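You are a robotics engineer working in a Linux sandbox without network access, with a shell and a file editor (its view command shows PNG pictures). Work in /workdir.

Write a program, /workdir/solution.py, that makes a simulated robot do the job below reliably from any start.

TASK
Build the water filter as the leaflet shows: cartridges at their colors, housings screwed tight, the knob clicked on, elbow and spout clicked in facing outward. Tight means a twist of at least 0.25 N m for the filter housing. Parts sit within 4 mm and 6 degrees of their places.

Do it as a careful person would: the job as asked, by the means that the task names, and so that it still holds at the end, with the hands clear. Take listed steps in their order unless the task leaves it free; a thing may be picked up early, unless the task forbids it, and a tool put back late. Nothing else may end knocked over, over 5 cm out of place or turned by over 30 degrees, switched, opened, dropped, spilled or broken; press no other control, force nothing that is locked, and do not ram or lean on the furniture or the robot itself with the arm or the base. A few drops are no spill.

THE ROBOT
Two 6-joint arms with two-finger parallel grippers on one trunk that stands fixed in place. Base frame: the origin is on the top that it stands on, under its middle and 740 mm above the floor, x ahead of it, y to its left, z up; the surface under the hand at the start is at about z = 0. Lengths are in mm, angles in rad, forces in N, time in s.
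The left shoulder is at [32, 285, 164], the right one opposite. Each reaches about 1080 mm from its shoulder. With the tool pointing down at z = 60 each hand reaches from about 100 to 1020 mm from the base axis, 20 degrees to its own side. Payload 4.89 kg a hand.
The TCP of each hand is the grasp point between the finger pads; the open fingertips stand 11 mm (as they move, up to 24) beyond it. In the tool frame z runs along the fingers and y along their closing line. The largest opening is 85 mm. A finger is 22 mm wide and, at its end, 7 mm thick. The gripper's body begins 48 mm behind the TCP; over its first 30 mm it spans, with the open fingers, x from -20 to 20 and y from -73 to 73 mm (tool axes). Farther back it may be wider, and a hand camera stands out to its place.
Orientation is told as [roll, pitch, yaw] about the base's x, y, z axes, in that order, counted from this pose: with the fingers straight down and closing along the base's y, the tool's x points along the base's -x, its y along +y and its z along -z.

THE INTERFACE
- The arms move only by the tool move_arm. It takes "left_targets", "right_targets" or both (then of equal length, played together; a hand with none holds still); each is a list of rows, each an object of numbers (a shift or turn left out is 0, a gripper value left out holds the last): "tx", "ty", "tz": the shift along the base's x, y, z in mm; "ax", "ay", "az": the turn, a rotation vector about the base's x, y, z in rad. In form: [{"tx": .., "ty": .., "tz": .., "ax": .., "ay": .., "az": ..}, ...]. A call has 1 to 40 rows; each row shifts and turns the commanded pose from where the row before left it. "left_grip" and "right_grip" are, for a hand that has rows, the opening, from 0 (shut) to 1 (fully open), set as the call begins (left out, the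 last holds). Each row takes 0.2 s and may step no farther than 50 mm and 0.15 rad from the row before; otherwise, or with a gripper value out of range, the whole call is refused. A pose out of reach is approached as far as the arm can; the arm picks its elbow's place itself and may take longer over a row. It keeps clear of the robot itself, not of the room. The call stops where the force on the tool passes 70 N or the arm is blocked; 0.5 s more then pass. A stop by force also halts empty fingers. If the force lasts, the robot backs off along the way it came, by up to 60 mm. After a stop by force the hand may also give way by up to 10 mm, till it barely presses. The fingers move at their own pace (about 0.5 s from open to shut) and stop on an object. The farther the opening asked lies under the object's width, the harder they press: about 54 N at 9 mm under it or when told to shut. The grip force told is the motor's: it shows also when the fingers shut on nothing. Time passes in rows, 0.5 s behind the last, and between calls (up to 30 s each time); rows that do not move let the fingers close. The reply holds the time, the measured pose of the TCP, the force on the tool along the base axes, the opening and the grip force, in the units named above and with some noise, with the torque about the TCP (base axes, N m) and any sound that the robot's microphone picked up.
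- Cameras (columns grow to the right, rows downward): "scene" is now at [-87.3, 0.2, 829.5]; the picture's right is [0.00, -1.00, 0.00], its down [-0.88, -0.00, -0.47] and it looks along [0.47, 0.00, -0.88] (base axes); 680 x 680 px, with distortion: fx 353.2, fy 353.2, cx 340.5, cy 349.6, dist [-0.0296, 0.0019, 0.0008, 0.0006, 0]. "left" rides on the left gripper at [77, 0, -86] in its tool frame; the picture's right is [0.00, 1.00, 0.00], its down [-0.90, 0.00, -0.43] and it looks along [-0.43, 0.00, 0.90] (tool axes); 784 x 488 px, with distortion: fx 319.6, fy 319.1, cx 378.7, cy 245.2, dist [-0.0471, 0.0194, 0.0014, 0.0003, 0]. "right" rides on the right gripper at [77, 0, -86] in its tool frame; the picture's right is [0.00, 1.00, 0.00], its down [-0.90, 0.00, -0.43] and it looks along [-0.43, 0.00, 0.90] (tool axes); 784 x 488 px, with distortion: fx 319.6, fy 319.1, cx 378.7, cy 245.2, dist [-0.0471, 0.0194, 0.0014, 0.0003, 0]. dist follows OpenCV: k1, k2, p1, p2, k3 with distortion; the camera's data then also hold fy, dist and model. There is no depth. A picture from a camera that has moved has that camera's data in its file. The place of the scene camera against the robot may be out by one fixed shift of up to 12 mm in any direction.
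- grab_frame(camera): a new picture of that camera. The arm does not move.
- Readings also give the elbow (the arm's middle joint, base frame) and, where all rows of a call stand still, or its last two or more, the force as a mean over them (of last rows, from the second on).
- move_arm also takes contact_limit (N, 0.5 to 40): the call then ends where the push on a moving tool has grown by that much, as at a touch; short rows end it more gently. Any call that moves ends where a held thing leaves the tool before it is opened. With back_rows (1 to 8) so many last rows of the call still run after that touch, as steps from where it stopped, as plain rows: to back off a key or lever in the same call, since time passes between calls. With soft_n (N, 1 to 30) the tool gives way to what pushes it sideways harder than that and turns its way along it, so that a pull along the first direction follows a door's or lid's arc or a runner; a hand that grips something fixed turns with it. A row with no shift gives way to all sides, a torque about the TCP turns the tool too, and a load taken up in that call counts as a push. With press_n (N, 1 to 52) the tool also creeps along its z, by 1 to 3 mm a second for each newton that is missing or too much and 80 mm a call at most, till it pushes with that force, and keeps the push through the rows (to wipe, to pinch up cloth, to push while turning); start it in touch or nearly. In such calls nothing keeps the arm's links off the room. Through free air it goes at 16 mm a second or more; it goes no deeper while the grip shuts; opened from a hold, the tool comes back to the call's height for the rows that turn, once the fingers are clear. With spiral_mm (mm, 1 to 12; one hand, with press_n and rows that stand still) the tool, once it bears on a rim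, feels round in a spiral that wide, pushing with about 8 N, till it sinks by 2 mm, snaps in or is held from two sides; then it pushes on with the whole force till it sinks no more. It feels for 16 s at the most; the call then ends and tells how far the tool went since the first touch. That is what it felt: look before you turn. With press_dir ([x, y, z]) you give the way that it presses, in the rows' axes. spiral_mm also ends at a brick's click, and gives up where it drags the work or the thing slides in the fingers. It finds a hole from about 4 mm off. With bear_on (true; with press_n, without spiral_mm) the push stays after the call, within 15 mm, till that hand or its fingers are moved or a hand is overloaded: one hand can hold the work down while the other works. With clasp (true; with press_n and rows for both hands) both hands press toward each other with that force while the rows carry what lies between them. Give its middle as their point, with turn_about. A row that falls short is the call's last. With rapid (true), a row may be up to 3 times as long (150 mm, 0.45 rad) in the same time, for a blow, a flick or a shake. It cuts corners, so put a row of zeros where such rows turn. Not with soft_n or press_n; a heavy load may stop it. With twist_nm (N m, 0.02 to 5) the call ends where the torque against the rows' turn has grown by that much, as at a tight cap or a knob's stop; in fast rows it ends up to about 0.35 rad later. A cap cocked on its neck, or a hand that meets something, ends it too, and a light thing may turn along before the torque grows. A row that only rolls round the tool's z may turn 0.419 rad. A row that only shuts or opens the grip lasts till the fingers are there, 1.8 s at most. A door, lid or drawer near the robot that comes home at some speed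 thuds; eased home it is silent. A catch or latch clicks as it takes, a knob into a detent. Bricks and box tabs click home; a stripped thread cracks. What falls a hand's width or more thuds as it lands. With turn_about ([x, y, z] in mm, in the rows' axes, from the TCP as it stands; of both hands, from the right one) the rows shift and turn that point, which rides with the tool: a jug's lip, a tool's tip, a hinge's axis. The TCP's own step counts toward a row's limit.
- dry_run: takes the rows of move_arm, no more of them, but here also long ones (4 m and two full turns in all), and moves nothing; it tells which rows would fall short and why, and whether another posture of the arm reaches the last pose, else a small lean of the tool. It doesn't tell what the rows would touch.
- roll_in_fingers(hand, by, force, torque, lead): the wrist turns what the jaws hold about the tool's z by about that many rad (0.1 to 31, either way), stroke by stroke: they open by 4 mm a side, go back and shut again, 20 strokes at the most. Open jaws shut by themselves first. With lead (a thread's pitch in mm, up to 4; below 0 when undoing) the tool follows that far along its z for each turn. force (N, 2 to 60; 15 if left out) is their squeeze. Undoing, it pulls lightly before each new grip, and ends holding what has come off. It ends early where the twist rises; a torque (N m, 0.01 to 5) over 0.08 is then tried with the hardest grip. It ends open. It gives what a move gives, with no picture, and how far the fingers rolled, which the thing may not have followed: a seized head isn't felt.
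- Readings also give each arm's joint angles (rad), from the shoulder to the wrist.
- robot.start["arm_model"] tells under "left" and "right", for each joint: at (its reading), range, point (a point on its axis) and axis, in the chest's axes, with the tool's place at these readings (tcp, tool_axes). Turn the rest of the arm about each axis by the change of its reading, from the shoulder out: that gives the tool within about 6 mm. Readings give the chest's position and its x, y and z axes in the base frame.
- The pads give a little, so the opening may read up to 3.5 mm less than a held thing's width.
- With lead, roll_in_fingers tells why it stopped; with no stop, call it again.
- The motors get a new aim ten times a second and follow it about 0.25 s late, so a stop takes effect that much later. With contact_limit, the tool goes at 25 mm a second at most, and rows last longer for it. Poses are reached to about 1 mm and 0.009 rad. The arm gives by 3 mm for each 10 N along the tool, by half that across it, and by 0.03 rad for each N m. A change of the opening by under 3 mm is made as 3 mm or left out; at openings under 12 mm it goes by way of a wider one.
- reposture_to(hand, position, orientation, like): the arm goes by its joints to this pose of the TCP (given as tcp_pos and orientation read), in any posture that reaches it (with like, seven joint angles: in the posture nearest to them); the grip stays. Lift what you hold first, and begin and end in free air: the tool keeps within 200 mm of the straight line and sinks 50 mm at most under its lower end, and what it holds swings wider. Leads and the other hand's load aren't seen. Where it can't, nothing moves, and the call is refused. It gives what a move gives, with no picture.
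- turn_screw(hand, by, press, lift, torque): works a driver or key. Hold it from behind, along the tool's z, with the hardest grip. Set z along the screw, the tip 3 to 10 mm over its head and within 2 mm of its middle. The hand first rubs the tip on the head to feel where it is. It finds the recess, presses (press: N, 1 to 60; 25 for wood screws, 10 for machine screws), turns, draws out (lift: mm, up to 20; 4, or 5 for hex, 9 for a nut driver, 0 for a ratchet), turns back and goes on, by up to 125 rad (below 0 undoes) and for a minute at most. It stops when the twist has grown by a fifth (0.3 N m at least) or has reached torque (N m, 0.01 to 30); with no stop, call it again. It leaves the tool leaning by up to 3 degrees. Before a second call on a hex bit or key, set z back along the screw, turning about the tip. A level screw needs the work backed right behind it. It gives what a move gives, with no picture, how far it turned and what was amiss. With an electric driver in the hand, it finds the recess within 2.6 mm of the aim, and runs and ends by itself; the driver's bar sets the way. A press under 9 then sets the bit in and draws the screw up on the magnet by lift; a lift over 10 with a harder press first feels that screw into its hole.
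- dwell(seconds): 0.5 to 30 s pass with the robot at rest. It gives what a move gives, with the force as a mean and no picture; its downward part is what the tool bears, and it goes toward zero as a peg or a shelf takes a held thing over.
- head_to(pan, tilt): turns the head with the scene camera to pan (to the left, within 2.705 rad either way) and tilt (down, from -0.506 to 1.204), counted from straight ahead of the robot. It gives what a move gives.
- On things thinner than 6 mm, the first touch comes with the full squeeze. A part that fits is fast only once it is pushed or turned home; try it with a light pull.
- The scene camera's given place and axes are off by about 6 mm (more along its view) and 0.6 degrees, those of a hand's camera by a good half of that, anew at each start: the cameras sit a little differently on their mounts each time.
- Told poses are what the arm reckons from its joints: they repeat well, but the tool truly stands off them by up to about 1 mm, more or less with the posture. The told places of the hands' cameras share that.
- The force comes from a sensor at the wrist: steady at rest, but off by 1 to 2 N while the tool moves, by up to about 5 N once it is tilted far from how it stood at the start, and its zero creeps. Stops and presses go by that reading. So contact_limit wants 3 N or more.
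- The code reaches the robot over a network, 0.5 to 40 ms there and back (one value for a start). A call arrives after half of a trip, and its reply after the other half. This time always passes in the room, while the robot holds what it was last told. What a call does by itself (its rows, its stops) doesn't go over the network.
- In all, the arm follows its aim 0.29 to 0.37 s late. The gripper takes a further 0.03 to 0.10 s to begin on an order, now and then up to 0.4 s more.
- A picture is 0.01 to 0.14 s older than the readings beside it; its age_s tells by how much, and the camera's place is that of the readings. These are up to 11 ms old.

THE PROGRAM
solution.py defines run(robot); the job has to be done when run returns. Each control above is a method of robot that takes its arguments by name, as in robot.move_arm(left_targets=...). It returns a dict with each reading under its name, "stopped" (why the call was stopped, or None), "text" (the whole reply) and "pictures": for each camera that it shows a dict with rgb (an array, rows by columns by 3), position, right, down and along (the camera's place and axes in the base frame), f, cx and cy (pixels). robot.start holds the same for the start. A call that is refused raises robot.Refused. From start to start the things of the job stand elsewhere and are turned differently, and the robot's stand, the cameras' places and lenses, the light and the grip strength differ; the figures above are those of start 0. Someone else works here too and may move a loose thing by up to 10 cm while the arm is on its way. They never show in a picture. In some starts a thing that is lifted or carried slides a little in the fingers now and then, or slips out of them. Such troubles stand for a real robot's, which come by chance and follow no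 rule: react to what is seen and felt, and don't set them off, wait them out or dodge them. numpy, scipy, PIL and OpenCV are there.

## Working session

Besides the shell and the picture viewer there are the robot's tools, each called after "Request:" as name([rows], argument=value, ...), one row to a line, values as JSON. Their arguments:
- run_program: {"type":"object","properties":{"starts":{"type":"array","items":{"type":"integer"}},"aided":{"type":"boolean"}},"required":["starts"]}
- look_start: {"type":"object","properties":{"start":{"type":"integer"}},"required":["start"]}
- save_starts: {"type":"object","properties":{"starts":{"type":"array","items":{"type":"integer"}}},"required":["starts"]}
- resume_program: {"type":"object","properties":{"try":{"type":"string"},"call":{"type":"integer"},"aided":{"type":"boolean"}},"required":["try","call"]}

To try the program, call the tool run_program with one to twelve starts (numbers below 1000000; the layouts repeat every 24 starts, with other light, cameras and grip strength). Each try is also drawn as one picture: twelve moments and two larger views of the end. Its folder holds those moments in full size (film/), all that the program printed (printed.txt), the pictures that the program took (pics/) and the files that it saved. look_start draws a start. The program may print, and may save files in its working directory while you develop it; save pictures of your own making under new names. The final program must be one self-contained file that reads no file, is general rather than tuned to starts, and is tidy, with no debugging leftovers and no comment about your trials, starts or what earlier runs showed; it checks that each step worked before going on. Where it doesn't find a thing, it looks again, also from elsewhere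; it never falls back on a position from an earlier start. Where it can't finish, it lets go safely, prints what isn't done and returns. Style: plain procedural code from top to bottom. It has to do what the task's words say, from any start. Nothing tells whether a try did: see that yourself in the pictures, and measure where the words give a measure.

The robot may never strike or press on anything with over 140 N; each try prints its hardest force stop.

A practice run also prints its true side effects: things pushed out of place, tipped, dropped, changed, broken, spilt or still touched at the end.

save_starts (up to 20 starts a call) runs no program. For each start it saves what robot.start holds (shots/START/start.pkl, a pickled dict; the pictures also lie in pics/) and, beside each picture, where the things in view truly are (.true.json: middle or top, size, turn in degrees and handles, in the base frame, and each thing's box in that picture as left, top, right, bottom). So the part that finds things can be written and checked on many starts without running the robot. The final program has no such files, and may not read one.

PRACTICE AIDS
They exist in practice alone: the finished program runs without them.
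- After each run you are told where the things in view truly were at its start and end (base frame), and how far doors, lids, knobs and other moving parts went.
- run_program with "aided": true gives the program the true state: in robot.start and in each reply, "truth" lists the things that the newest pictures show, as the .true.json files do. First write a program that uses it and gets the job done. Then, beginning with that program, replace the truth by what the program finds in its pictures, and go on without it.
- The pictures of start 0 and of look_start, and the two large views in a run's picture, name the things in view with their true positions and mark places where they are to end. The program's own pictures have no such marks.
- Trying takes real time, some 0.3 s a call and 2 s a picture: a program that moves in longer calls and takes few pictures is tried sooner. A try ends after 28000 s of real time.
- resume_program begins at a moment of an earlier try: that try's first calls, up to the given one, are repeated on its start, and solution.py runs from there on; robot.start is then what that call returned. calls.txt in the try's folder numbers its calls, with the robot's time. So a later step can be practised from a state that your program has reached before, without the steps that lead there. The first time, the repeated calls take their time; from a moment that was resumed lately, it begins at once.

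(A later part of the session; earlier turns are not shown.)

```bash
cd /workdir && cat src/30_arm.py src/40_paths.py
```

```text
# ---------------------------------------------------------------- the arms

SIDE = {"left": 1.0, "right": -1.0}
OTHER = {"left": "right", "right": "left"}
DOWN = np.diag([-1.0, 1.0, -1.0, 1.0])
UP = np.array([0.0, 0.0, 1.0])
# The left arm's measures; the right arm is its mirror image.
SHOULDER = np.array([60.0, 420.0, 164.0])
UPPER_ARM, FOREARM, WRIST_ASIDE, WRIST_AHEAD, HAND_LENGTH = 425.0, 392.0, 134.0, 100.0, 242.0
JOINT_LOW = np.array([-1.6, -1.3, 0.35, -1.05, 0.3, -3.0])
JOINT_HIGH = np.array([1.6, 1.6, 2.73, 4.6, 2.6, 3.0])
# About how far the hand goes for a radian of each joint.
JOINT_LEVERS = np.array([600.0, 600.0, 450.0, 300.0, 280.0, 100.0])
# Out of the other arm's way and out of the scene camera's view of the table.
PARKED = np.array([1.0, -0.25, 1.0, 2.3, 2.4, 0.0])
FULL_OPENING = 85.0


def joints_for(hand, tools):
    """The six joint angles for tool poses, elbow up; nan where a pose is out of reach."""
    mirror = np.array([1, SIDE[hand], 1])
    tool_x, tool_z = tools[..., :3, 0] * mirror, tools[..., :3, 2] * mirror
    wrist = tools[..., :3, 3] * mirror - SHOULDER - HAND_LENGTH * tool_z
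    with np.errstate(invalid="ignore", divide="ignore"):
        bearing = np.arctan2(wrist[..., 1], wrist[..., 0]) + np.arcsin(WRIST_ASIDE / length(wrist[..., :2]))
        ahead = np.stack([np.cos(bearing), np.sin(bearing), 0 * bearing], -1)
        aside = np.cross(UP, ahead)
        link = np.cross(tool_z, aside)
        bend = np.arctan2(length(link), -np.sum(tool_z * aside, -1))
        link = unit(link)
        end = wrist - WRIST_AHEAD * link
        out, up = np.sum(end * ahead, -1), end[..., 2]
        elbow = np.arccos((out ** 2 + up ** 2 - UPPER_ARM ** 2 - FOREARM ** 2) / (2 * UPPER_ARM * FOREARM))
        lift = np.arctan2(out, up) - np.arctan2(FOREARM * np.sin(elbow), UPPER_ARM + FOREARM * np.cos(elbow))
        nod = lift + elbow + np.arctan2(link[..., 2], np.sum(link * ahead, -1))
        roll = np.arctan2(np.sum(np.cross(tool_z, link) * tool_x, -1), -np.sum(link * tool_x, -1))
        joints = np.stack([-bearing, lift, elbow, nod, bend, roll], -1)
        joints[~np.all((joints > JOINT_LOW) & (joints < JOINT_HIGH), -1)] = np.nan
    return joints


def spheres_along(rods):
    """Spheres (x, y, z, radius) strung along rods (one end, other end, radius, count)."""
    strings = [np.linspace(a, b, count, axis=-2) for a, b, _, count in rods]
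    return np.concatenate([np.insert(string, 3, rod[2], axis=-1) for string, rod in zip(strings, rods)], axis=-2)


def spheres_in(frames, spheres):
    centres = carried(frames, spheres[:, :3])
    return np.concatenate([centres, np.broadcast_to(spheres[:, 3:], centres.shape[:-1] + (1,))], axis=-1)


def arm_at(hand, joints):
    """For rows of joint angles: the tool poses, and spheres that fill the arm's links, by name."""
    swing, lift, elbow, nod, bend, roll = np.atleast_2d(joints).T[..., None]
    ahead = np.hstack([np.cos(swing), -np.sin(swing), 0 * swing])
    aside = np.cross(UP, ahead)
    knee = SHOULDER + UPPER_ARM * (np.sin(lift) * ahead + np.cos(lift) * UP)
    end = knee + FOREARM * (np.sin(lift + elbow) * ahead + np.cos(lift + elbow) * UP)
    link = np.cos(lift + elbow - nod) * ahead - np.sin(lift + elbow - nod) * UP
    wrist = end - WRIST_ASIDE * aside + WRIST_AHEAD * link
    tool_z = -np.cos(bend) * aside - np.sin(bend) * np.cross(link, aside)
    tool_x = -np.cos(roll) * link + np.sin(roll) * np.cross(tool_z, link)
    mirror = np.array([1, SIDE[hand], 1])
    tools = np.tile(np.eye(4), (len(swing), 1, 1))
    tools[:, :3, 0], tools[:, :3, 2] = tool_x * mirror, tool_z * mirror
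    tools[:, :3, 1] = np.cross(tools[:, :3, 2], tools[:, :3, 0])
    tools[:, :3, 3] = (wrist + HAND_LENGTH * tool_z) * mirror
    rods = dict(mount=[(SHOULDER - 140 * UP + 0 * aside, SHOULDER + 20 * UP + 0 * aside, 82, 5),
                       (SHOULDER - 60 * aside, SHOULDER - 160 * aside, 84, 5)],
                shoulder=[(SHOULDER - 80 * aside, SHOULDER - 185 * aside, 82, 5)],
                upper=[(SHOULDER - 138 * aside, knee - 138 * aside, 62, 8)],
                forearm=[(knee - 150 * aside, knee, 66, 4), (knee, end, 46, 9)],
                wrist=[(end + 20 * aside, end - 100 * aside, 44, 4),
                       (wrist - (WRIST_AHEAD + 20) * link, wrist - 20 * tool_z, 44, 4)])
    return tools, {name: spheres_along(rods[name]) * np.append(mirror, 1) for name in rods}


def fingertip(opening):
    """How far the fingertips stand beyond the TCP; the fingers swing on links."""
    return np.sqrt(57.5 ** 2 - (opening / 2 - 5.6) ** 2) - 32.8


def finger_spheres(opening):
    """Spheres that fill both fingers, in the tool frame."""
    half, tip = opening / 2, fingertip(opening)
    rods = [((x, half + 3.75, tip - 3.3), (x, half + 3.75, tip - 34), 3.75, 6) for x in (-7.7, 0, 7.7)]
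    for x in (-1, 1):
        rods += [((5 * x, half + 7, tip - 12), (5 * x, half + 7, tip - 36), 6.5, 4),
                 ((5 * x, half + 13, tip - 40), (5 * x, half + 23, tip - 52), 10, 2),
                 ((10 * x, half + 9, tip - 46), (10 * x, 16, -72), 10, 5)]
    finger = spheres_along(rods + [((0, half + 23, tip - 56), (0, 49 + opening / 7, -62 - opening / 3.5), 15, 3)])
    return np.vstack([finger, finger * (1, -1, 1, 1)])


# The gripper's body with its camera, in the tool frame, and the mast of the scene camera.
PALM = spheres_along([((0, -9, -68), (0, 9, -68), 21, 2), ((0, -28, -88), (0, 28, -88), 22, 3),
                      ((0, 0, -125), (0, 0, -290), 42, 6), ((-38, 0, -96), (-38, 0, -108), 24, 2),
                      ((82, -6, -100), (82, 6, -100), 28, 2), ((45, 0, -122), (60, 0, -118), 18, 2)])
MAST = spheres_along([((0, 0, 30), (0, 0, 80), 45, 2), ((-40, 0, 110), (40, 0, 110), 28, 4),
                      ((0, 0, 100), (-87, 0, 830), 14, 25), ((-87, 0, 790), (-87, 0, 850), 50, 2)])


# ---------------------------------------------------------------- keeping clear

FAR = 40.0
NO_LOAD = np.zeros((0, 4))


class NoWay(RuntimeError):
    pass


def new_thing(kind, frame=np.eye(4), solids=None):
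    return dict(kind=kind, pose=frame, solids=solids or SHAPES[kind], leans=False)


def besides(things, thing):
    return [other for other in things if other is not thing]


def gaps_to(things, spheres, far=FAR):
    """How far each sphere stays from the things, up to far."""
    flat = spheres.reshape(-1, 4)
    gaps = np.full(len(flat), far)
    for thing in things:
        low, high = bounds(thing["solids"])
        middle = carried(thing["pose"], (low + high) / 2)[0]
        half = np.abs(thing["pose"][:3, :3]) @ (high - low) / 2 + far
        near = np.flatnonzero(flat[:, 2] - flat[:, 3] < middle[2] + half[2])
        near = near[np.all(np.abs(flat[near, :2] - middle[:2]) < half[:2] + flat[near, 3:], axis=1)]
        if len(near):
            distance = distance_to(thing["solids"], carried(inverse(thing["pose"]), flat[near, :3]), hollow=True)
            gaps[near] = np.minimum(gaps[near], distance - flat[near, 3])
    return gaps.reshape(spheres.shape[:-1])


def gap_between(first, second):
    """The least gap between two sets of spheres, for each row of them."""
    a, b = first[..., :3], second[..., :3]
    square = np.sum(a * a, -1)[..., None] + np.sum(b * b, -1)[..., None, :] - 2 * a @ np.swapaxes(b, -1, -2)
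    return (np.sqrt(np.maximum(square, 0)) - first[..., 3:] - second[..., None, :, 3]).min(axis=(-1, -2))


def arm_spheres(hand, joints):
    """Spheres that fill a whole arm with its open hand."""
    tools, links = arm_at(hand, joints)
    in_hand = spheres_in(tools, np.vstack([PALM, finger_spheres(FULL_OPENING)[::5]]))
    return np.concatenate(list(links.values()) + [in_hand], axis=1)[0]


def room(job, hand, joints, opening, load=NO_LOAD, skip=(), at_table=False, other_joints=PARKED):
    """For rows of joint angles: how much room is left round the arm, its hand and its load.

    The things in skip do not count, and with at_table the fingers and the load may come down to the table.
    Gaps that cannot be large (to the robot itself, under its shoulder) count fourfold.
    """
    rooms = np.full(len(joints), -FAR)
    reached = np.flatnonzero(~np.isnan(joints).any(axis=1))
    things = [thing for thing in job["things"] if not any(thing is other for other in skip)]
    other_arm = arm_spheres(OTHER[hand], other_joints)
    for rows in np.array_split(reached, len(reached) // 300 + 1) if len(reached) else []:
        tools, links = arm_at(hand, joints[rows])
        fingers = spheres_in(tools, np.vstack([finger_spheres(opening), load]))
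        palm = spheres_in(tools, PALM)
        arm = np.concatenate([links["upper"][:, 1:], links["forearm"], links["wrist"]], axis=1)
        end = np.concatenate([links["wrist"], palm, fingers[:, ::5]], axis=1)
        own = np.minimum.reduce([gap_between(end, np.concatenate([links["mount"], links["upper"]], axis=1)),
                                 gap_between(np.concatenate([arm, palm], axis=1), MAST),
                                 gap_between(np.concatenate([links["forearm"], end], axis=1), other_arm)])
        over_shoulder = length(links["wrist"][:, -1, :2] - (SHOULDER * (1, SIDE[hand], 1))[:2]) - WRIST_ASIDE
        gaps = [4 * (own - job["self margin"]), 4 * (gaps_to(things, links["shoulder"]).min(axis=1) - 3),
                over_shoulder - 10]
        for spheres, slack, low in (fingers, 0, at_table), (palm, 3, False), (arm, 8, False):
            over_table = spheres[..., 2] - spheres[..., 3]
            over_table[low & (over_table > -2.5)] = FAR
            gaps.append(np.minimum(gaps_to(things + job["walls"], spheres), over_table).min(axis=1) - slack)
        rooms[rows] = np.min(gaps, axis=0)
    return rooms


def joint_distance(first, second):
    return length((first - second) * JOINT_LEVERS)


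def joint_line(first, second):
    return np.linspace(first, second, int(joint_distance(first, second) / 14) + 2)


def find_way(job, hand, goal, wanted):
    """Joint angles that lead from where the arm is to the goal with the wanted room, or None.

    The shortest route through a net of raised and random postures is tried, until one is clear.
    """
    opening, load = job["opening"][hand], load_of(job, hand)
    ends = np.array([joints_now(job, hand), goal])
    other_joints = joints_now(job, OTHER[hand])
    end_rooms = room(job, hand, ends, opening, load, other_joints=other_joints)

    def clear(joints):
        needed = np.min(end_rooms - 1 + 0.1 * joint_distance(joints[:, None], ends), axis=1)
        return room(job, hand, joints, opening, load, other_joints=other_joints) >= np.minimum(needed, wanted)

    random = np.random.default_rng(0)
    postures = np.vstack([ends, ends.mean(axis=0)])
    tools = arm_at(hand, postures)[0]
    nodes = np.vstack([joints_for(hand, raised(tools, height)) for height in (30, 70, 120, 180, 260)] + [PARKED])
    nodes = nodes[~np.isnan(nodes).any(axis=1)]
    seeds = np.vstack([postures, nodes])
    nodes = np.vstack([nodes, np.clip(random.choice(seeds, 120) + random.normal(0, 0.3, (120, 6)), JOINT_LOW, JOINT_HIGH)])
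    nodes = np.vstack([ends, nodes[clear(nodes)]])
    costs = joint_distance(nodes[:, None], nodes) ** 1.1 + 250
    checked = set()
    for _ in range(120):
        before = dijkstra(costs, indices=0, return_predecessors=True)[1]
        if before[1] < 0:
            break
        route = [1]
        while route[0]:
            route.insert(0, before[route[0]])
        for a, b in zip(route, route[1:]):
            if (a, b) not in checked and not clear(joint_line(nodes[a], nodes[b])).all():
                costs[a, b] = costs[b, a] = 0
                break
            checked.add((a, b))
        else:
            return nodes[route]
    return None


def load_of(job, hand):
    """Small spheres all over what a hand holds, in its tool frame."""
    held = job["held"][hand]
    return NO_LOAD if held is None else load_spheres(held)


def load_spheres(held):
    return np.insert(carried(held["in hand"], skin(held["solids"], 16)[0]), 3, 1.0, axis=1)


# ---------------------------------------------------------------- moving

def tool_now(job, hand):
    reading = job["reading"]
    return pose(reading[hand + "_tcp_pos"], Rotation.from_euler("xyz", reading[hand + "_orientation"]).as_rotvec()) @ DOWN


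def joints_now(job, hand):
    return np.delete(job["reading"][hand + "_joint angles"], 2)


def apart(first, second):
    """How far two tool poses lie apart; a turn counts as it shows 80 mm from its axis."""
    return max(length(first[:3, 3] - second[:3, 3]), 80 * length(turn_between(first, second)))


def move(job, hand, goals, step=45.0, turn=0.14, opening=None, **options):
    """Goes straight through the goals, with the options of move_arm. Tells why it was stopped, if it was.

    The rows count from the pose last commanded, which is kept track of as the hand's aim.
    """
    rows, last = [], job["aim"][hand]
    for goal in goals:
        for frame in line(last, goal, step, turn):
            row = np.r_[frame[:3, 3] - last[:3, 3], turn_between(last, frame)]
            rows.append(dict(zip(("tx", "ty", "tz", "ax", "ay", "az"), row.tolist())))
            last = frame
    if opening is not None:
        options[hand + "_grip"], job["opening"][hand] = opening / FULL_OPENING, opening
    for first in range(0, len(rows), 40):
        job["reading"] = job["robot"].move_arm(**{hand + "_targets": rows[first:first + 40]}, **options)
        if job["reading"]["stopped"]:
            break
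    stopped, now = job["reading"]["stopped"], tool_now(job, hand)
    job["aim"][hand] = now if stopped or apart(now, last) > 1.5 else last
    return stopped


def grip(job, hand, opening):
    """Sets the fingers and tells the opening that they come to."""
    move(job, hand, [job["aim"][hand]], opening=opening)
    job["opening"][hand] = job["reading"][hand + "_gripper_width"]
    return job["opening"][hand]


def go_straight(job, hand, goal, within=1.5, step=25.0):
    """Goes straight to a pose in free air and comes to rest there."""
    for _ in range(4):
        stopped = move(job, hand, [goal, goal], step)
        miss = apart(tool_now(job, hand), goal)
        if stopped or miss > 20:
            raise RuntimeError("the %s arm was stopped on a straight way" % hand)
        if miss < within:
            break
        job["aim"][hand] = tool_now(job, hand)


def travel(job, hand, goal):
    """Takes a hand to a pose by a clear way, after parking the other one."""
    if hand != job["working hand"]:
        park(job, job["working hand"])
        job["working hand"] = hand
    follow_way(job, hand, goal)


def park(job, hand):
    if joint_distance(joints_now(job, hand), PARKED) > 20:
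        follow_way(job, hand, arm_at(hand, PARKED)[0][0])


def follow_way(job, hand, goal):
    joints = joints_for(hand, goal)
    if np.isnan(joints).any():
        raise RuntimeError("a pose is out of the %s arm's reach" % hand)
    for _ in range(3):
        ways = (find_way(job, hand, joints, wanted) for wanted in (28, 14, 5))
        way = next((way for way in ways if way is not None), None)
        if way is None:
            raise NoWay("the %s arm finds no clear way" % hand)
        goals = []
        for first, second in zip(way, way[1:]):
            tools = arm_at(hand, joint_line(first, second))[0]
            effort = np.cumsum([0] + [max(length(b[:3, 3] - a[:3, 3]) / 42, length(turn_between(a, b)) / 0.13) + 1e-6
                                      for a, b in zip(tools, tools[1:])])
            shares = np.interp(np.linspace(0, effort[-1], int(effort[-1]) + 2), effort, np.linspace(0, 1, len(effort)))
            goals += list(arm_at(hand, first + np.r_[shares[1:], 1][:, None] * (second - first))[0])
        if move(job, hand, goals[:-2] + [goal, goal]):
            raise RuntimeError("the %s arm was stopped on its way" % hand)
        if apart(tool_now(job, hand), goal) < 12:
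            return
        job["self margin"] += 4
    raise RuntimeError("the %s arm does not get to its goal" % hand)
```

```bash
cd /workdir && cat src/50_edges.py src/55_search.py
```

```text
# ---------------------------------------------------------------- fitting outlines to the edges in pictures

# How far a pose may be off, along and about the axes of a frame.
ON_TABLE = np.array([10, 10, 0.05, 0.0005, 0.0005, 0.2])
ANY_WAY = np.array([10, 10, 10, 0.2, 0.2, 0.2])
MOUNT_PLAY = np.array([4, 4, 6, 0.008, 0.008, 0.008])


def camera_pose(job, picture):
    """Where the camera really was: its told pose, corrected for how it sits on its mount."""
    return picture["told"] @ job["mounts"][picture["camera"]]


def pixels_of(picture, points):
    """The pixels of points given in the camera's frame."""
    return points[..., :2] / np.maximum(points[..., 2:], 1) * picture["focus"] + picture["centre"]


def value_at(image, pixels, layers=...):
    """The values of an image at pixels; its border stands for all that lies outside."""
    columns = np.clip(pixels[..., 0] + 0.5, 0, image.shape[1] - 1).astype(np.intp)
    return image[np.clip(pixels[..., 1] + 0.5, 0, image.shape[0] - 1).astype(np.intp), columns, layers]


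def outline(solids, eye, step):
    """Points about a step apart on the edges of solids as seen from the eye, and the edges' directions."""
    points, directions = [], []

    def add_line(first, second):
        points.append(first + spread(0, 1, step / length(second - first))[:, None] * (second - first))
        directions.append(np.broadcast_to(unit(second - first), points[-1].shape))

    for solid in solids:
        if "axis" not in solid:
            # A rounded edge shows only where it is a silhouette.
            half = (solid["high"] - solid["low"]) / 2 - solid["rounding"]
            for i, signs in itertools.product(range(3), itertools.product((-1, 1), repeat=2)):
                corner, along = np.insert(signs, i, 0), np.eye(3)[i]
                middle = middle_of([solid]) + corner * half
                outward = unit(np.cross(along, eye - middle))
                outward = outward * np.sign(outward @ corner) * solid["rounding"]
                if np.all(outward * corner >= 0):
                    add_line(middle + outward - half * along, middle + outward + half * along)
            continue
        axis, heights, radii = solid["axis"], solid["heights"], solid["radii"]
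        middles = solid["at"] + heights[:, None] * axis
        toward = eye - solid["at"] - (eye - solid["at"]) @ axis * axis
        ahead, aside = unit(toward), np.cross(axis, unit(toward))
        rims = list(zip(middles, radii)) + [(middles[end], solid["bore"]) for end in (0, -1) if solid["bore"]]
        for middle, radius in rims if solid["rims"] else []:
            angles = circle(int(2 * np.pi * radius / step) + 6)[:, None]
            outward = np.cos(angles) * ahead + np.sin(angles) * aside
            points.append(middle + radius * outward)
            directions.append(np.cross(axis, outward))
        for i, sign in itertools.product(range(len(radii) - 1), (-1, 1)):
            if abs(radii[i + 1] - radii[i]) < 0.9 and length(toward) > radii[i]:
                cosine = radii[i] / length(toward)
                outward = cosine * ahead + sign * np.sqrt(1 - cosine ** 2) * aside
                add_line(middles[i] + radii[i] * outward, middles[i + 1] + radii[i + 1] * outward)
    return np.vstack(points), np.vstack(directions)


def hidden_by(things, points, eye):
    """Which points lie behind any of the things, as seen from the eye."""
    rays = points[:, None] + 0.8 * 1.22 ** np.arange(27)[:, None] * unit(eye - points)[:, None]
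    return gaps_to(things, np.insert(rays, 3, 0, axis=-1), far=0.0).min(axis=1) < -0.25


def find_edges(picture, pixels, normals, reach):
    """For each pixel: how far along its normal the best edge within reach lies, and how sure that is."""
    offsets = np.arange(-reach - 1.5, reach + 1.51, 0.5)
    along = normals[:, ::-1] * (-1, 1)
    grid = (pixels[:, None, None] + offsets[:, None, None] * normals[:, None, None]
            + np.array([-1.5, 0, 1.5])[:, None] * along[:, None, None]).reshape(len(pixels), -1, 2)
    colours = cv2.remap(picture["smooth"], grid.astype(np.float32), None, cv2.INTER_LINEAR)
    colours = colours.reshape(len(pixels), len(offsets), 3, 3).mean(axis=2)
    slopes = length(colours[:, 2:] - colours[:, :-2])
    before, here, after = slopes[:, :-2], slopes[:, 1:-1], slopes[:, 2:]
    peaks = here * ((here >= before) & (here >= after))
    best = np.arange(len(pixels)), np.argmax(peaks * np.exp(-0.5 * (offsets[2:-2] / reach) ** 2), axis=1)
    between = 0.25 * (before - after)[best] / np.minimum((before - 2 * here + after)[best], -1e-6)
    return offsets[2:-2][best[1]] + np.clip(between, -0.25, 0.25), np.clip((peaks[best] - 2) / 12, 0, 1)


def match_outline(job, picture, thing, others, reach):
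    """Pairs a thing's visible outline with a picture's edges: points, pixels, normals and weights."""
    camera = camera_pose(job, picture)
    seen_from = inverse(camera) @ thing["pose"]
    step = 3.5 * length(seen_from[:3, 3]) / picture["focus"][0]
    points, directions = outline(thing["solids"], inverse(seen_from)[:3, 3], step)
    pixels = pixels_of(picture, carried(seen_from, points))
    along = pixels_of(picture, carried(seen_from, points + 0.1 * directions)) - pixels
    seen = value_at(picture["free"], pixels) & (carried(seen_from, points)[:, 2] > 30)
    seen[seen] = ~hidden_by([thing] + others, carried(thing["pose"], points[seen]), camera[:3, 3])
    points, pixels, normals = points[seen], pixels[seen], unit(along[seen])[:, ::-1] * (-1, 1)
    offsets, weights = find_edges(picture, pixels, normals, reach) if seen.any() else np.zeros((2, 0))
    return points, pixels + offsets[:, None] * normals, normals, weights


def twist_of(frame):
    return np.r_[frame[:3, 3], Rotation.from_matrix(frame[:3, :3]).as_rotvec()]


def fit_outline(job, pictures, thing, play, axes=None, cameras=(), reaches=(4, 3, 2, 2), others=()):
    """Moves a thing, and the named cameras on their mounts, until its outline lies on the pictures' edges.

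    It may move by about play along and about the axes of a frame: by default upright ones at its middle.
    Tells for each picture how many points of the outline meet an edge, and how many are in view.
    """
    first_pose = thing["pose"]
    axes = pose(carried(first_pose, middle_of(thing["solids"]))[0]) if axes is None else axes
    others = [other for other in others if other is not thing]
    plays = np.concatenate([play] + [MOUNT_PLAY] * len(cameras))
    state = np.concatenate([np.zeros(6)] + [twist_of(job["mounts"][camera]) for camera in cameras])
    for reach in reaches:
        matches = [match_outline(job, picture, thing, others, reach) for picture in pictures]
        for _ in range(5):
            stiffness, pull, tallies = np.diag(plays ** -2.0), -state / plays ** 2, []
            for picture, (points, pixels, normals, weights) in zip(pictures, matches):
                camera = camera_pose(job, picture)
                seen = carried(inverse(camera) @ thing["pose"], points)
                misses = np.sum((pixels - pixels_of(picture, seen)) * normals, axis=1)
                sideways = normals * picture["focus"] / seen[:, 2:]
                slopes = np.c_[sideways, -np.sum(sideways * seen[:, :2], axis=1) / seen[:, 2]]
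                in_axes = inverse(axes) @ camera
                turned_slopes = slopes @ in_axes[:3, :3].T
                rows = np.zeros((len(seen), len(state)))
                rows[:, :6] = np.c_[turned_slopes, np.cross(carried(in_axes, seen) - state[:3], turned_slopes)]
                if picture["camera"] in cameras:
                    first = 6 + 6 * cameras.index(picture["camera"])
                    rows[:, first:first + 6] = -np.c_[slopes, np.cross(seen, slopes)]
                trust = 0.3 * weights / (max(0.4, reach / 4) ** 2 + misses ** 2)
                stiffness += rows.T @ (trust[:, None] * rows)
                pull += rows.T @ (trust * misses)
                tallies.append((np.sum(weights * (np.abs(misses) < 0.8)), len(misses)))
            state = state + np.linalg.solve(stiffness, pull)
            thing["pose"] = axes @ pose(state[:3], state[3:6]) @ inverse(axes) @ first_pose
            for camera, twist in zip(cameras, state[6:].reshape(-1, 6)):
                job["mounts"][camera] = pose(twist[:3], twist[3:])
    return np.array(tallies).T


# ---------------------------------------------------------------- pictures and their colours

# Colours as log(red / green), log(blue / green) and log(green), counted from the table's: middles and spreads.
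TABLE_SPREAD = np.array([0.04, 0.06, 0.4])
COLOURS = {"white": ((0.17, 0.10, 0.35), (0.05, 0.06, 0.25)), "grey": ((0.14, 0.16, -0.35), (0.05, 0.06, 0.22)),
           "black": ((0.13, 0.10, -1.2), (0.07, 0.09, 0.3)), "metal": ((0.2, 0.05, 0.0), (0.06, 0.08, 0.6)),
           "paper": ((0.17, 0.10, 0.0), (0.06, 0.08, 0.6)), "blue": ((-0.32, 0.57, -0.4), (0.12, 0.12, 0.5)),
           "clear": ((-0.03, 0.19, -0.38), (0.06, 0.06, 0.4)), "green": ((-0.43, -0.35, -0.3), (0.11, 0.11, 0.5)),
           "wood": ((0.35, -0.24, -0.1), (0.07, 0.09, 0.5)), "red": ((0.85, -0.08, -0.6), (0.2, 0.12, 0.5))}


def read_picture(job, camera, data):
    """A camera's picture without distortion, with its told pose and the robot as it stood."""
    lens = np.array([[data["f"], 0, data["cx"]], [0, data["fy"], data["cy"]], [0, 0, 1]])
    size = data["rgb"].shape[1::-1]
    maps = cv2.initUndistortRectifyMap(lens, np.asarray(data["dist"], float), None, lens, size, cv2.CV_32FC1)
    rgb = cv2.remap(data["rgb"], *maps, cv2.INTER_CUBIC, borderMode=cv2.BORDER_REPLICATE).astype(np.float32)
    axes = Rotation.from_matrix(np.array([data["right"], data["down"], data["along"]]).T)
    spheres = [MAST[:-6], [(0, 0, 10, 68)]]
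    for hand in SIDE:
        arm = arm_spheres(hand, joints_now(job, hand))
        in_hand = np.vstack([PALM[:5], finger_spheres(job["reading"][hand + "_gripper_width"])])
        spheres += [arm[:35], spheres_in(tool_now(job, hand), in_hand)] if hand == camera else [arm]
    picture = dict(camera=camera, told=pose(data["position"], axes.as_rotvec()), focus=np.diag(lens)[:2],
                   centre=lens[:2, 2], smooth=cv2.GaussianBlur(rgb, (0, 0), 0.7), robot=np.vstack(spheres))
    mask_robot(job, picture)
    rate_colours(job, picture)
    return picture


def covered_by(picture, outlines, margin):
    """The pixels inside outlines, each the hull of points given in the camera's frame."""
    covered = np.zeros(picture["smooth"].shape[:2], np.uint8)
    for points in outlines:
        points = points[points[:, 2] > 20]
        if len(points) > 2:
            cv2.fillConvexPoly(covered, cv2.convexHull(pixels_of(picture, points).round().astype(np.int32)), 1)
    return cv2.dilate(covered, np.ones((2 * margin + 1,) * 2, np.uint8)) > 0


def mask_robot(job, picture):
    """Marks the pixels that the robot leaves free."""
    centres = carried(inverse(camera_pose(job, picture)), picture["robot"][:, :3])
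    first = unit(np.cross(centres, (0, 1, 0)))
    angles = circle(12)[:, None]
    around = np.cos(angles) * first[:, None] + np.sin(angles) * np.cross(unit(centres), first)[:, None]
    free = ~covered_by(picture, centres[:, None] + 1.04 * picture["robot"][:, 3, None, None] * around, 3)
    picture["free"] = np.pad(free[3:-3, 3:-3], 3)


def table_grid(low, high, step):
    return np.stack(np.meshgrid(np.arange(low[0], high[0], step), np.arange(low[1], high[1], step), 0.0), -1)[:, :, 0]


def pixels_at(job, picture, points):
    return pixels_of(picture, carried(inverse(camera_pose(job, picture)), points))


def rate_colours(job, picture):
    """Rates each pixel for each colour, from -100 (it is the table) to 100 (it has that colour)."""
    logs = np.log(picture["smooth"] + 6)
    logs = np.dstack([logs[..., 0] - logs[..., 1], logs[..., 2] - logs[..., 1], logs[..., 1]])
    tint = job["tints"].get(picture["camera"])
    if tint is None:
        pixels = pixels_at(job, picture, table_grid((100, -480), (520, 480), 8).reshape(-1, 3))
        tints = value_at(logs, pixels[value_at(picture["free"], pixels)])[:, :2]
        tint = np.median(tints[tints.sum(axis=1) < np.percentile(tints.sum(axis=1), 55)], axis=0)
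    for _ in range(3):
        is_table = picture["free"] & (length(logs[..., :2] - tint) < 0.06)
        tint = (logs[is_table][:, :2].sum(axis=0) + 5000 * tint) / (is_table.sum() + 5000)
    job["tints"].setdefault(picture["camera"], tint)
    usual = (logs[is_table][:, 2].sum() + 4.6) / (is_table.sum() + 1)
    weight, light = (cv2.blur(cv2.blur(np.float32(image), (75, 75)), (75, 75)) for image in (is_table, is_table * logs[..., 2]))
    logs -= np.dstack([np.broadcast_to(tint, weight.shape + (2,)), (light + 0.01 * usual) / (weight + 0.01)])

    def likeness(middle, deviation):
        return np.exp(-0.5 * np.sum(np.square((logs - np.float32(middle)) / np.float32(deviation)), axis=2))

    # Metal mirrors the table, but unevenly.
    table, anything = likeness(0, TABLE_SPREAD), 0.03
    uneven = np.sqrt(np.abs(cv2.blur(logs[..., 2] ** 2, (5, 5)) - cv2.blur(logs[..., 2], (5, 5)) ** 2))
    glint = np.clip((uneven - 2 * np.median(uneven[::4, ::4]) - 0.02) / 0.06, 0, 1) * (logs[..., 2] > -0.3)
    rates = []
    for name, colour in COLOURS.items():
        like = likeness(*colour) + (2 * glint * table if name == "metal" else 0)
        rates.append((100 * (like - table - anything / 2) / (like + table + anything)).astype(np.int8))
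    picture["rates"], picture["table"] = np.dstack(rates), table > 0.1


def find_table(job, picture):
    """The corners of the table top, low and high, from its colour in the scene camera's picture."""
    grid = table_grid((100, -1000), (1000, 1000), 5)
    pixels = pixels_at(job, picture, grid)
    green = value_at(picture["table"] & picture["free"], pixels)
    across = grid[green.mean(axis=1) > 0.3, 0, 1]
    along = grid[0, green.mean(axis=0) > 0.2, 0]
    if len(across) < 100 or len(along) < 60:
        raise RuntimeError("the table is not seen")
    return np.array([0, across.min()]), np.array([along.max(), across.max()])


# ---------------------------------------------------------------- finding things by their colours

def open_pixels(job, picture, known):
    """The free pixels that look down on the table and show none of the known things."""
    camera = inverse(camera_pose(job, picture))
    outlines = [carried(camera @ thing["pose"], corners_of(solid)) for thing in known for solid in thing["solids"]]
    table = carried(camera, table_grid(job["table"][0] + 20, job["table"][1] - 15, 10).reshape(-1, 3))
    return picture["free"] & covered_by(picture, [table], 0) & ~covered_by(picture, outlines, 3)


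def probes_of(solids):
    """Some hundred points on a thing's skin, with their normals and the numbers of their colours."""
    step = min(17.0, np.sqrt(len(skin(solids, 8)[0]) * 64 / (400 if len(solids) > 8 else 150)))
    points, normals, colours = skin(solids, step)
    return points, normals * step ** 2, np.array([list(COLOURS).index(colour) for colour in colours])


def support(job, views, probes, poses):
    """For each pose: the area that shows the thing's colours less that which does not, and the area seen.

    Each view is a picture with a mask of the pixels that count.
    """
    points, normals, colours = probes
    gain, seen = np.zeros((2, len(poses)))
    for picture, mask in views:
        frames = np.float32(inverse(camera_pose(job, picture)) @ poses)
        shown = carried(frames, points).astype(np.float32)
        facing = -np.sum(normals.astype(np.float32) @ np.swapaxes(frames[:, :3, :3], 1, 2) * unit(shown), axis=2)
        pixels = pixels_of(picture, shown)
        weights = np.maximum(facing, 0) * value_at(mask, pixels) * np.minimum(300 / np.maximum(shown[..., 2], 1), 2)
        gain += np.sum(weights * value_at(picture["rates"], pixels, colours), axis=1) / 100
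        seen += weights.sum(axis=1)
    return gain, seen


def breed(score, thing, poses, play, axes, count):
    """Breeds the pose with the best score from the given ones, by ever smaller changes of about play."""
    random = np.random.default_rng(1)
    for share in 1, 0.7, 0.5, 0.3, 0.2, 0.1:
        poses = poses[np.argsort(-score(poses))[:int(2 + 20 * share)]]
        parents = random.choice(poses, count)
        twists = random.normal(size=(count, 6)) * play * share
        pivots = pose(carried(parents, middle_of(thing["solids"]))[:, 0]) if axes is None else axes
        poses = np.concatenate([poses, pivots @ pose(twists[:, :3], twists[:, 3:]) @ inverse(pivots) @ parents])
    return poses[np.argmax(score(poses))]


def best_pose(job, views, thing, poses, play, axes=None, count=400):
    """The pose near the given ones that a thing's colours support best."""
    probes = probes_of(thing["solids"])
    return breed(lambda poses: support(job, views, probes, poses)[0], thing, poses, play, axes, count)


def best_outline(job, picture, thing, play, axes, count=8000):
    """The pose, within about play of a thing's own, in which its outline runs best along the picture's edges."""
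    across, down = (cv2.Sobel(picture["smooth"], cv2.CV_32F, *order) / 8 for order in ((1, 0), (0, 1)))
    grain = cv2.GaussianBlur(np.dstack([np.sum(a * b, axis=2) for a, b in ((across, across), (down, down), (across, down))]), (0, 0), 1.3)
    grain = (grain[..., 1] - grain[..., 0] + 2j * grain[..., 2]) / (grain[..., 0] + grain[..., 1] + 12) * picture["free"]
    camera = camera_pose(job, picture)
    eye = (inverse(thing["pose"]) @ camera)[:3, 3]
    points, directions = outline(thing["solids"], eye, 6 * length(eye) / picture["focus"][0])
    seen = ~hidden_by([thing], carried(thing["pose"], points), camera[:3, 3])

    def score(poses):
        pixels, further = (pixels_of(picture, carried(inverse(camera) @ poses, (points + ahead * directions)[seen])) for ahead in (0, 0.1))
        return np.real(value_at(grain, pixels) * (unit(further - pixels) @ (1, 1j)) ** 2).sum(axis=1)

    random = np.random.default_rng(3)
    twists = random.normal(size=(count, 6)) * play * random.uniform(0.1, 1.3, (count, 1))
    poses = axes @ pose(twists[:, :3], twists[:, 3:]) @ inverse(axes) @ thing["pose"]
    return breed(score, thing, poses, play / 4, axes, 400)


def likely_poses(job, views, thing, low, high):
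    """Poses in which some point of a thing lies on a spot of its colour, between two corners on the table."""
    random, count = np.random.default_rng(2), 50000
    points, _, colours = probes_of(thing["solids"])
    ways, anchors = random.choice(RESTING[thing["kind"]], count), random.integers(len(points), size=count)
    ways[:, :2, 3] -= np.einsum("nij,nj->ni", ways[:, :2], np.insert(points[anchors], 3, 1, axis=1))
    spots = np.insert(random.uniform(low, high, (count, 2)), 2, 0, axis=1)
    tops = spots + np.einsum("nij,nj->ni", ways[:, :3], np.insert(points[anchors], 3, 1, axis=1))
    gain = np.zeros(count)
    for picture, mask in views:
        pixels = pixels_at(job, picture, tops)
        gain += value_at(mask, pixels) * value_at(picture["rates"], pixels, colours[anchors])
    best = np.argsort(-gain * random.uniform(0.5, 1, count))[:200]
    return np.concatenate([pose(spots[best]) @ spin(angle + random.uniform(0, 0.4, 200)) @ ways[best] for angle in circle(16)])


def quality(job, views, thing):
    """How well a thing's colours show where it is thought to be, from -1 to 1, and the area seen."""
    gain, seen = support(job, views, probes_of(thing["solids"]), thing["pose"][None])
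    return gain[0] / (seen[0] + 1), seen[0]


def best_by_edges(job, pictures, choices, known):
    """Fits things in different poses to the edges, and gives the one whose outline meets them best."""
    gains = []
    for thing in choices:
        fit_outline(job, pictures, thing, ANY_WAY if thing["leans"] else ON_TABLE, reaches=(6, 4, 2), others=known)
        met, count = np.sum([fit_outline(job, [picture], dict(thing), ON_TABLE, reaches=(3, 2), others=known)
                             for picture in pictures], axis=(0, 2))
        gains.append(met - (0.38 if thing["leans"] else 0.3) * count)
    return choices[np.argmax(gains)]


def turned_round(thing):
    pivot = pose(carried(thing["pose"], middle_of(thing["solids"]))[0])
    return dict(thing, pose=pivot @ spin(np.pi) @ inverse(pivot) @ thing["pose"])


def ways_to_rest(job, views, thing, play):
    """The thing in each way that it could rest about where it is."""
    body = middle_of([max(thing["solids"], key=lambda solid: np.prod(solid["high"] - solid["low"]))])
    spot = pose(carried(thing["pose"], body)[0] * (1, 1, 0))
    starts = [spot @ spin(circle(36)) @ shifted(way, carried(way, body)[0] * (-1, -1, 0)) for way in RESTING[thing["kind"]]]
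    return [dict(thing, pose=best_pose(job, views, thing, poses, play, count=150)) for poses in starts]


def find_thing(job, pictures, thing, known):
    """Searches the table for a thing like this, beside the known ones. None if there is none."""
    views = [(picture, open_pixels(job, picture, known)) for picture in pictures]
    probes = probes_of(thing["solids"])
    play = np.array([0.08, 0.08, 0, 0, 0, 0]) * length(np.subtract(*bounds(thing["solids"]))) + (0, 0, 0, 0, 0, 0.15)
    thing = dict(thing, pose=best_pose(job, views, thing, likely_poses(job, views, thing, *job["table"]), play))
    choices = ways_to_rest(job, views, thing, play / 2)
    for holder in (other for other in known if (thing["kind"], other["kind"]) == ("spout", "holder")):
        poses = np.concatenate([holder["pose"] @ pose(hole) @ spin(circle(72)) for hole in HOLES])
        choices.append(dict(thing, pose=best_pose(job, views, thing, poses, play / 10, count=100)))
    gains = support(job, views, probes, np.array([choice["pose"] for choice in choices]))[0]
    if gains.max() <= 0:
        return None
    views = sorted(views, key=lambda view: -quality(job, [view], choices[np.argmax(gains)])[1])[:5]
    choices = [choices[i] for i in np.flatnonzero(gains > 0.7 * gains.max())]

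    # A part may also lean on something. Colours tell the ways of resting apart only roughly, so edges decide.
    for choice in choices[:2] if thing["kind"] in GRIPS and len(pictures) > 2 else []:
        leaning = best_pose(job, views, thing, choice["pose"][None], np.array([6, 6, 6, 0.15, 0.15, 0.08]))
        resting_gain, leaning_gain = support(job, views, probes, np.array([choice["pose"], leaning]))[0]
        if leaning_gain > 1.25 * resting_gain and carried(leaning, probes[0])[:, 2].min() > -6:
            choices.append(dict(thing, pose=leaning, leans=True))
    pictures = [picture for picture, _ in views]
    thing = best_by_edges(job, pictures, choices, known)
    if thing["kind"] in ("base", "housing"):
        thing = best_by_edges(job, pictures, [thing, turned_round(thing)], known)
    best_views = sorted(views, key=lambda view: -np.prod(quality(job, [view], thing)))[:3]
    return thing if quality(job, best_views, thing)[0] > 0.1 else None
```

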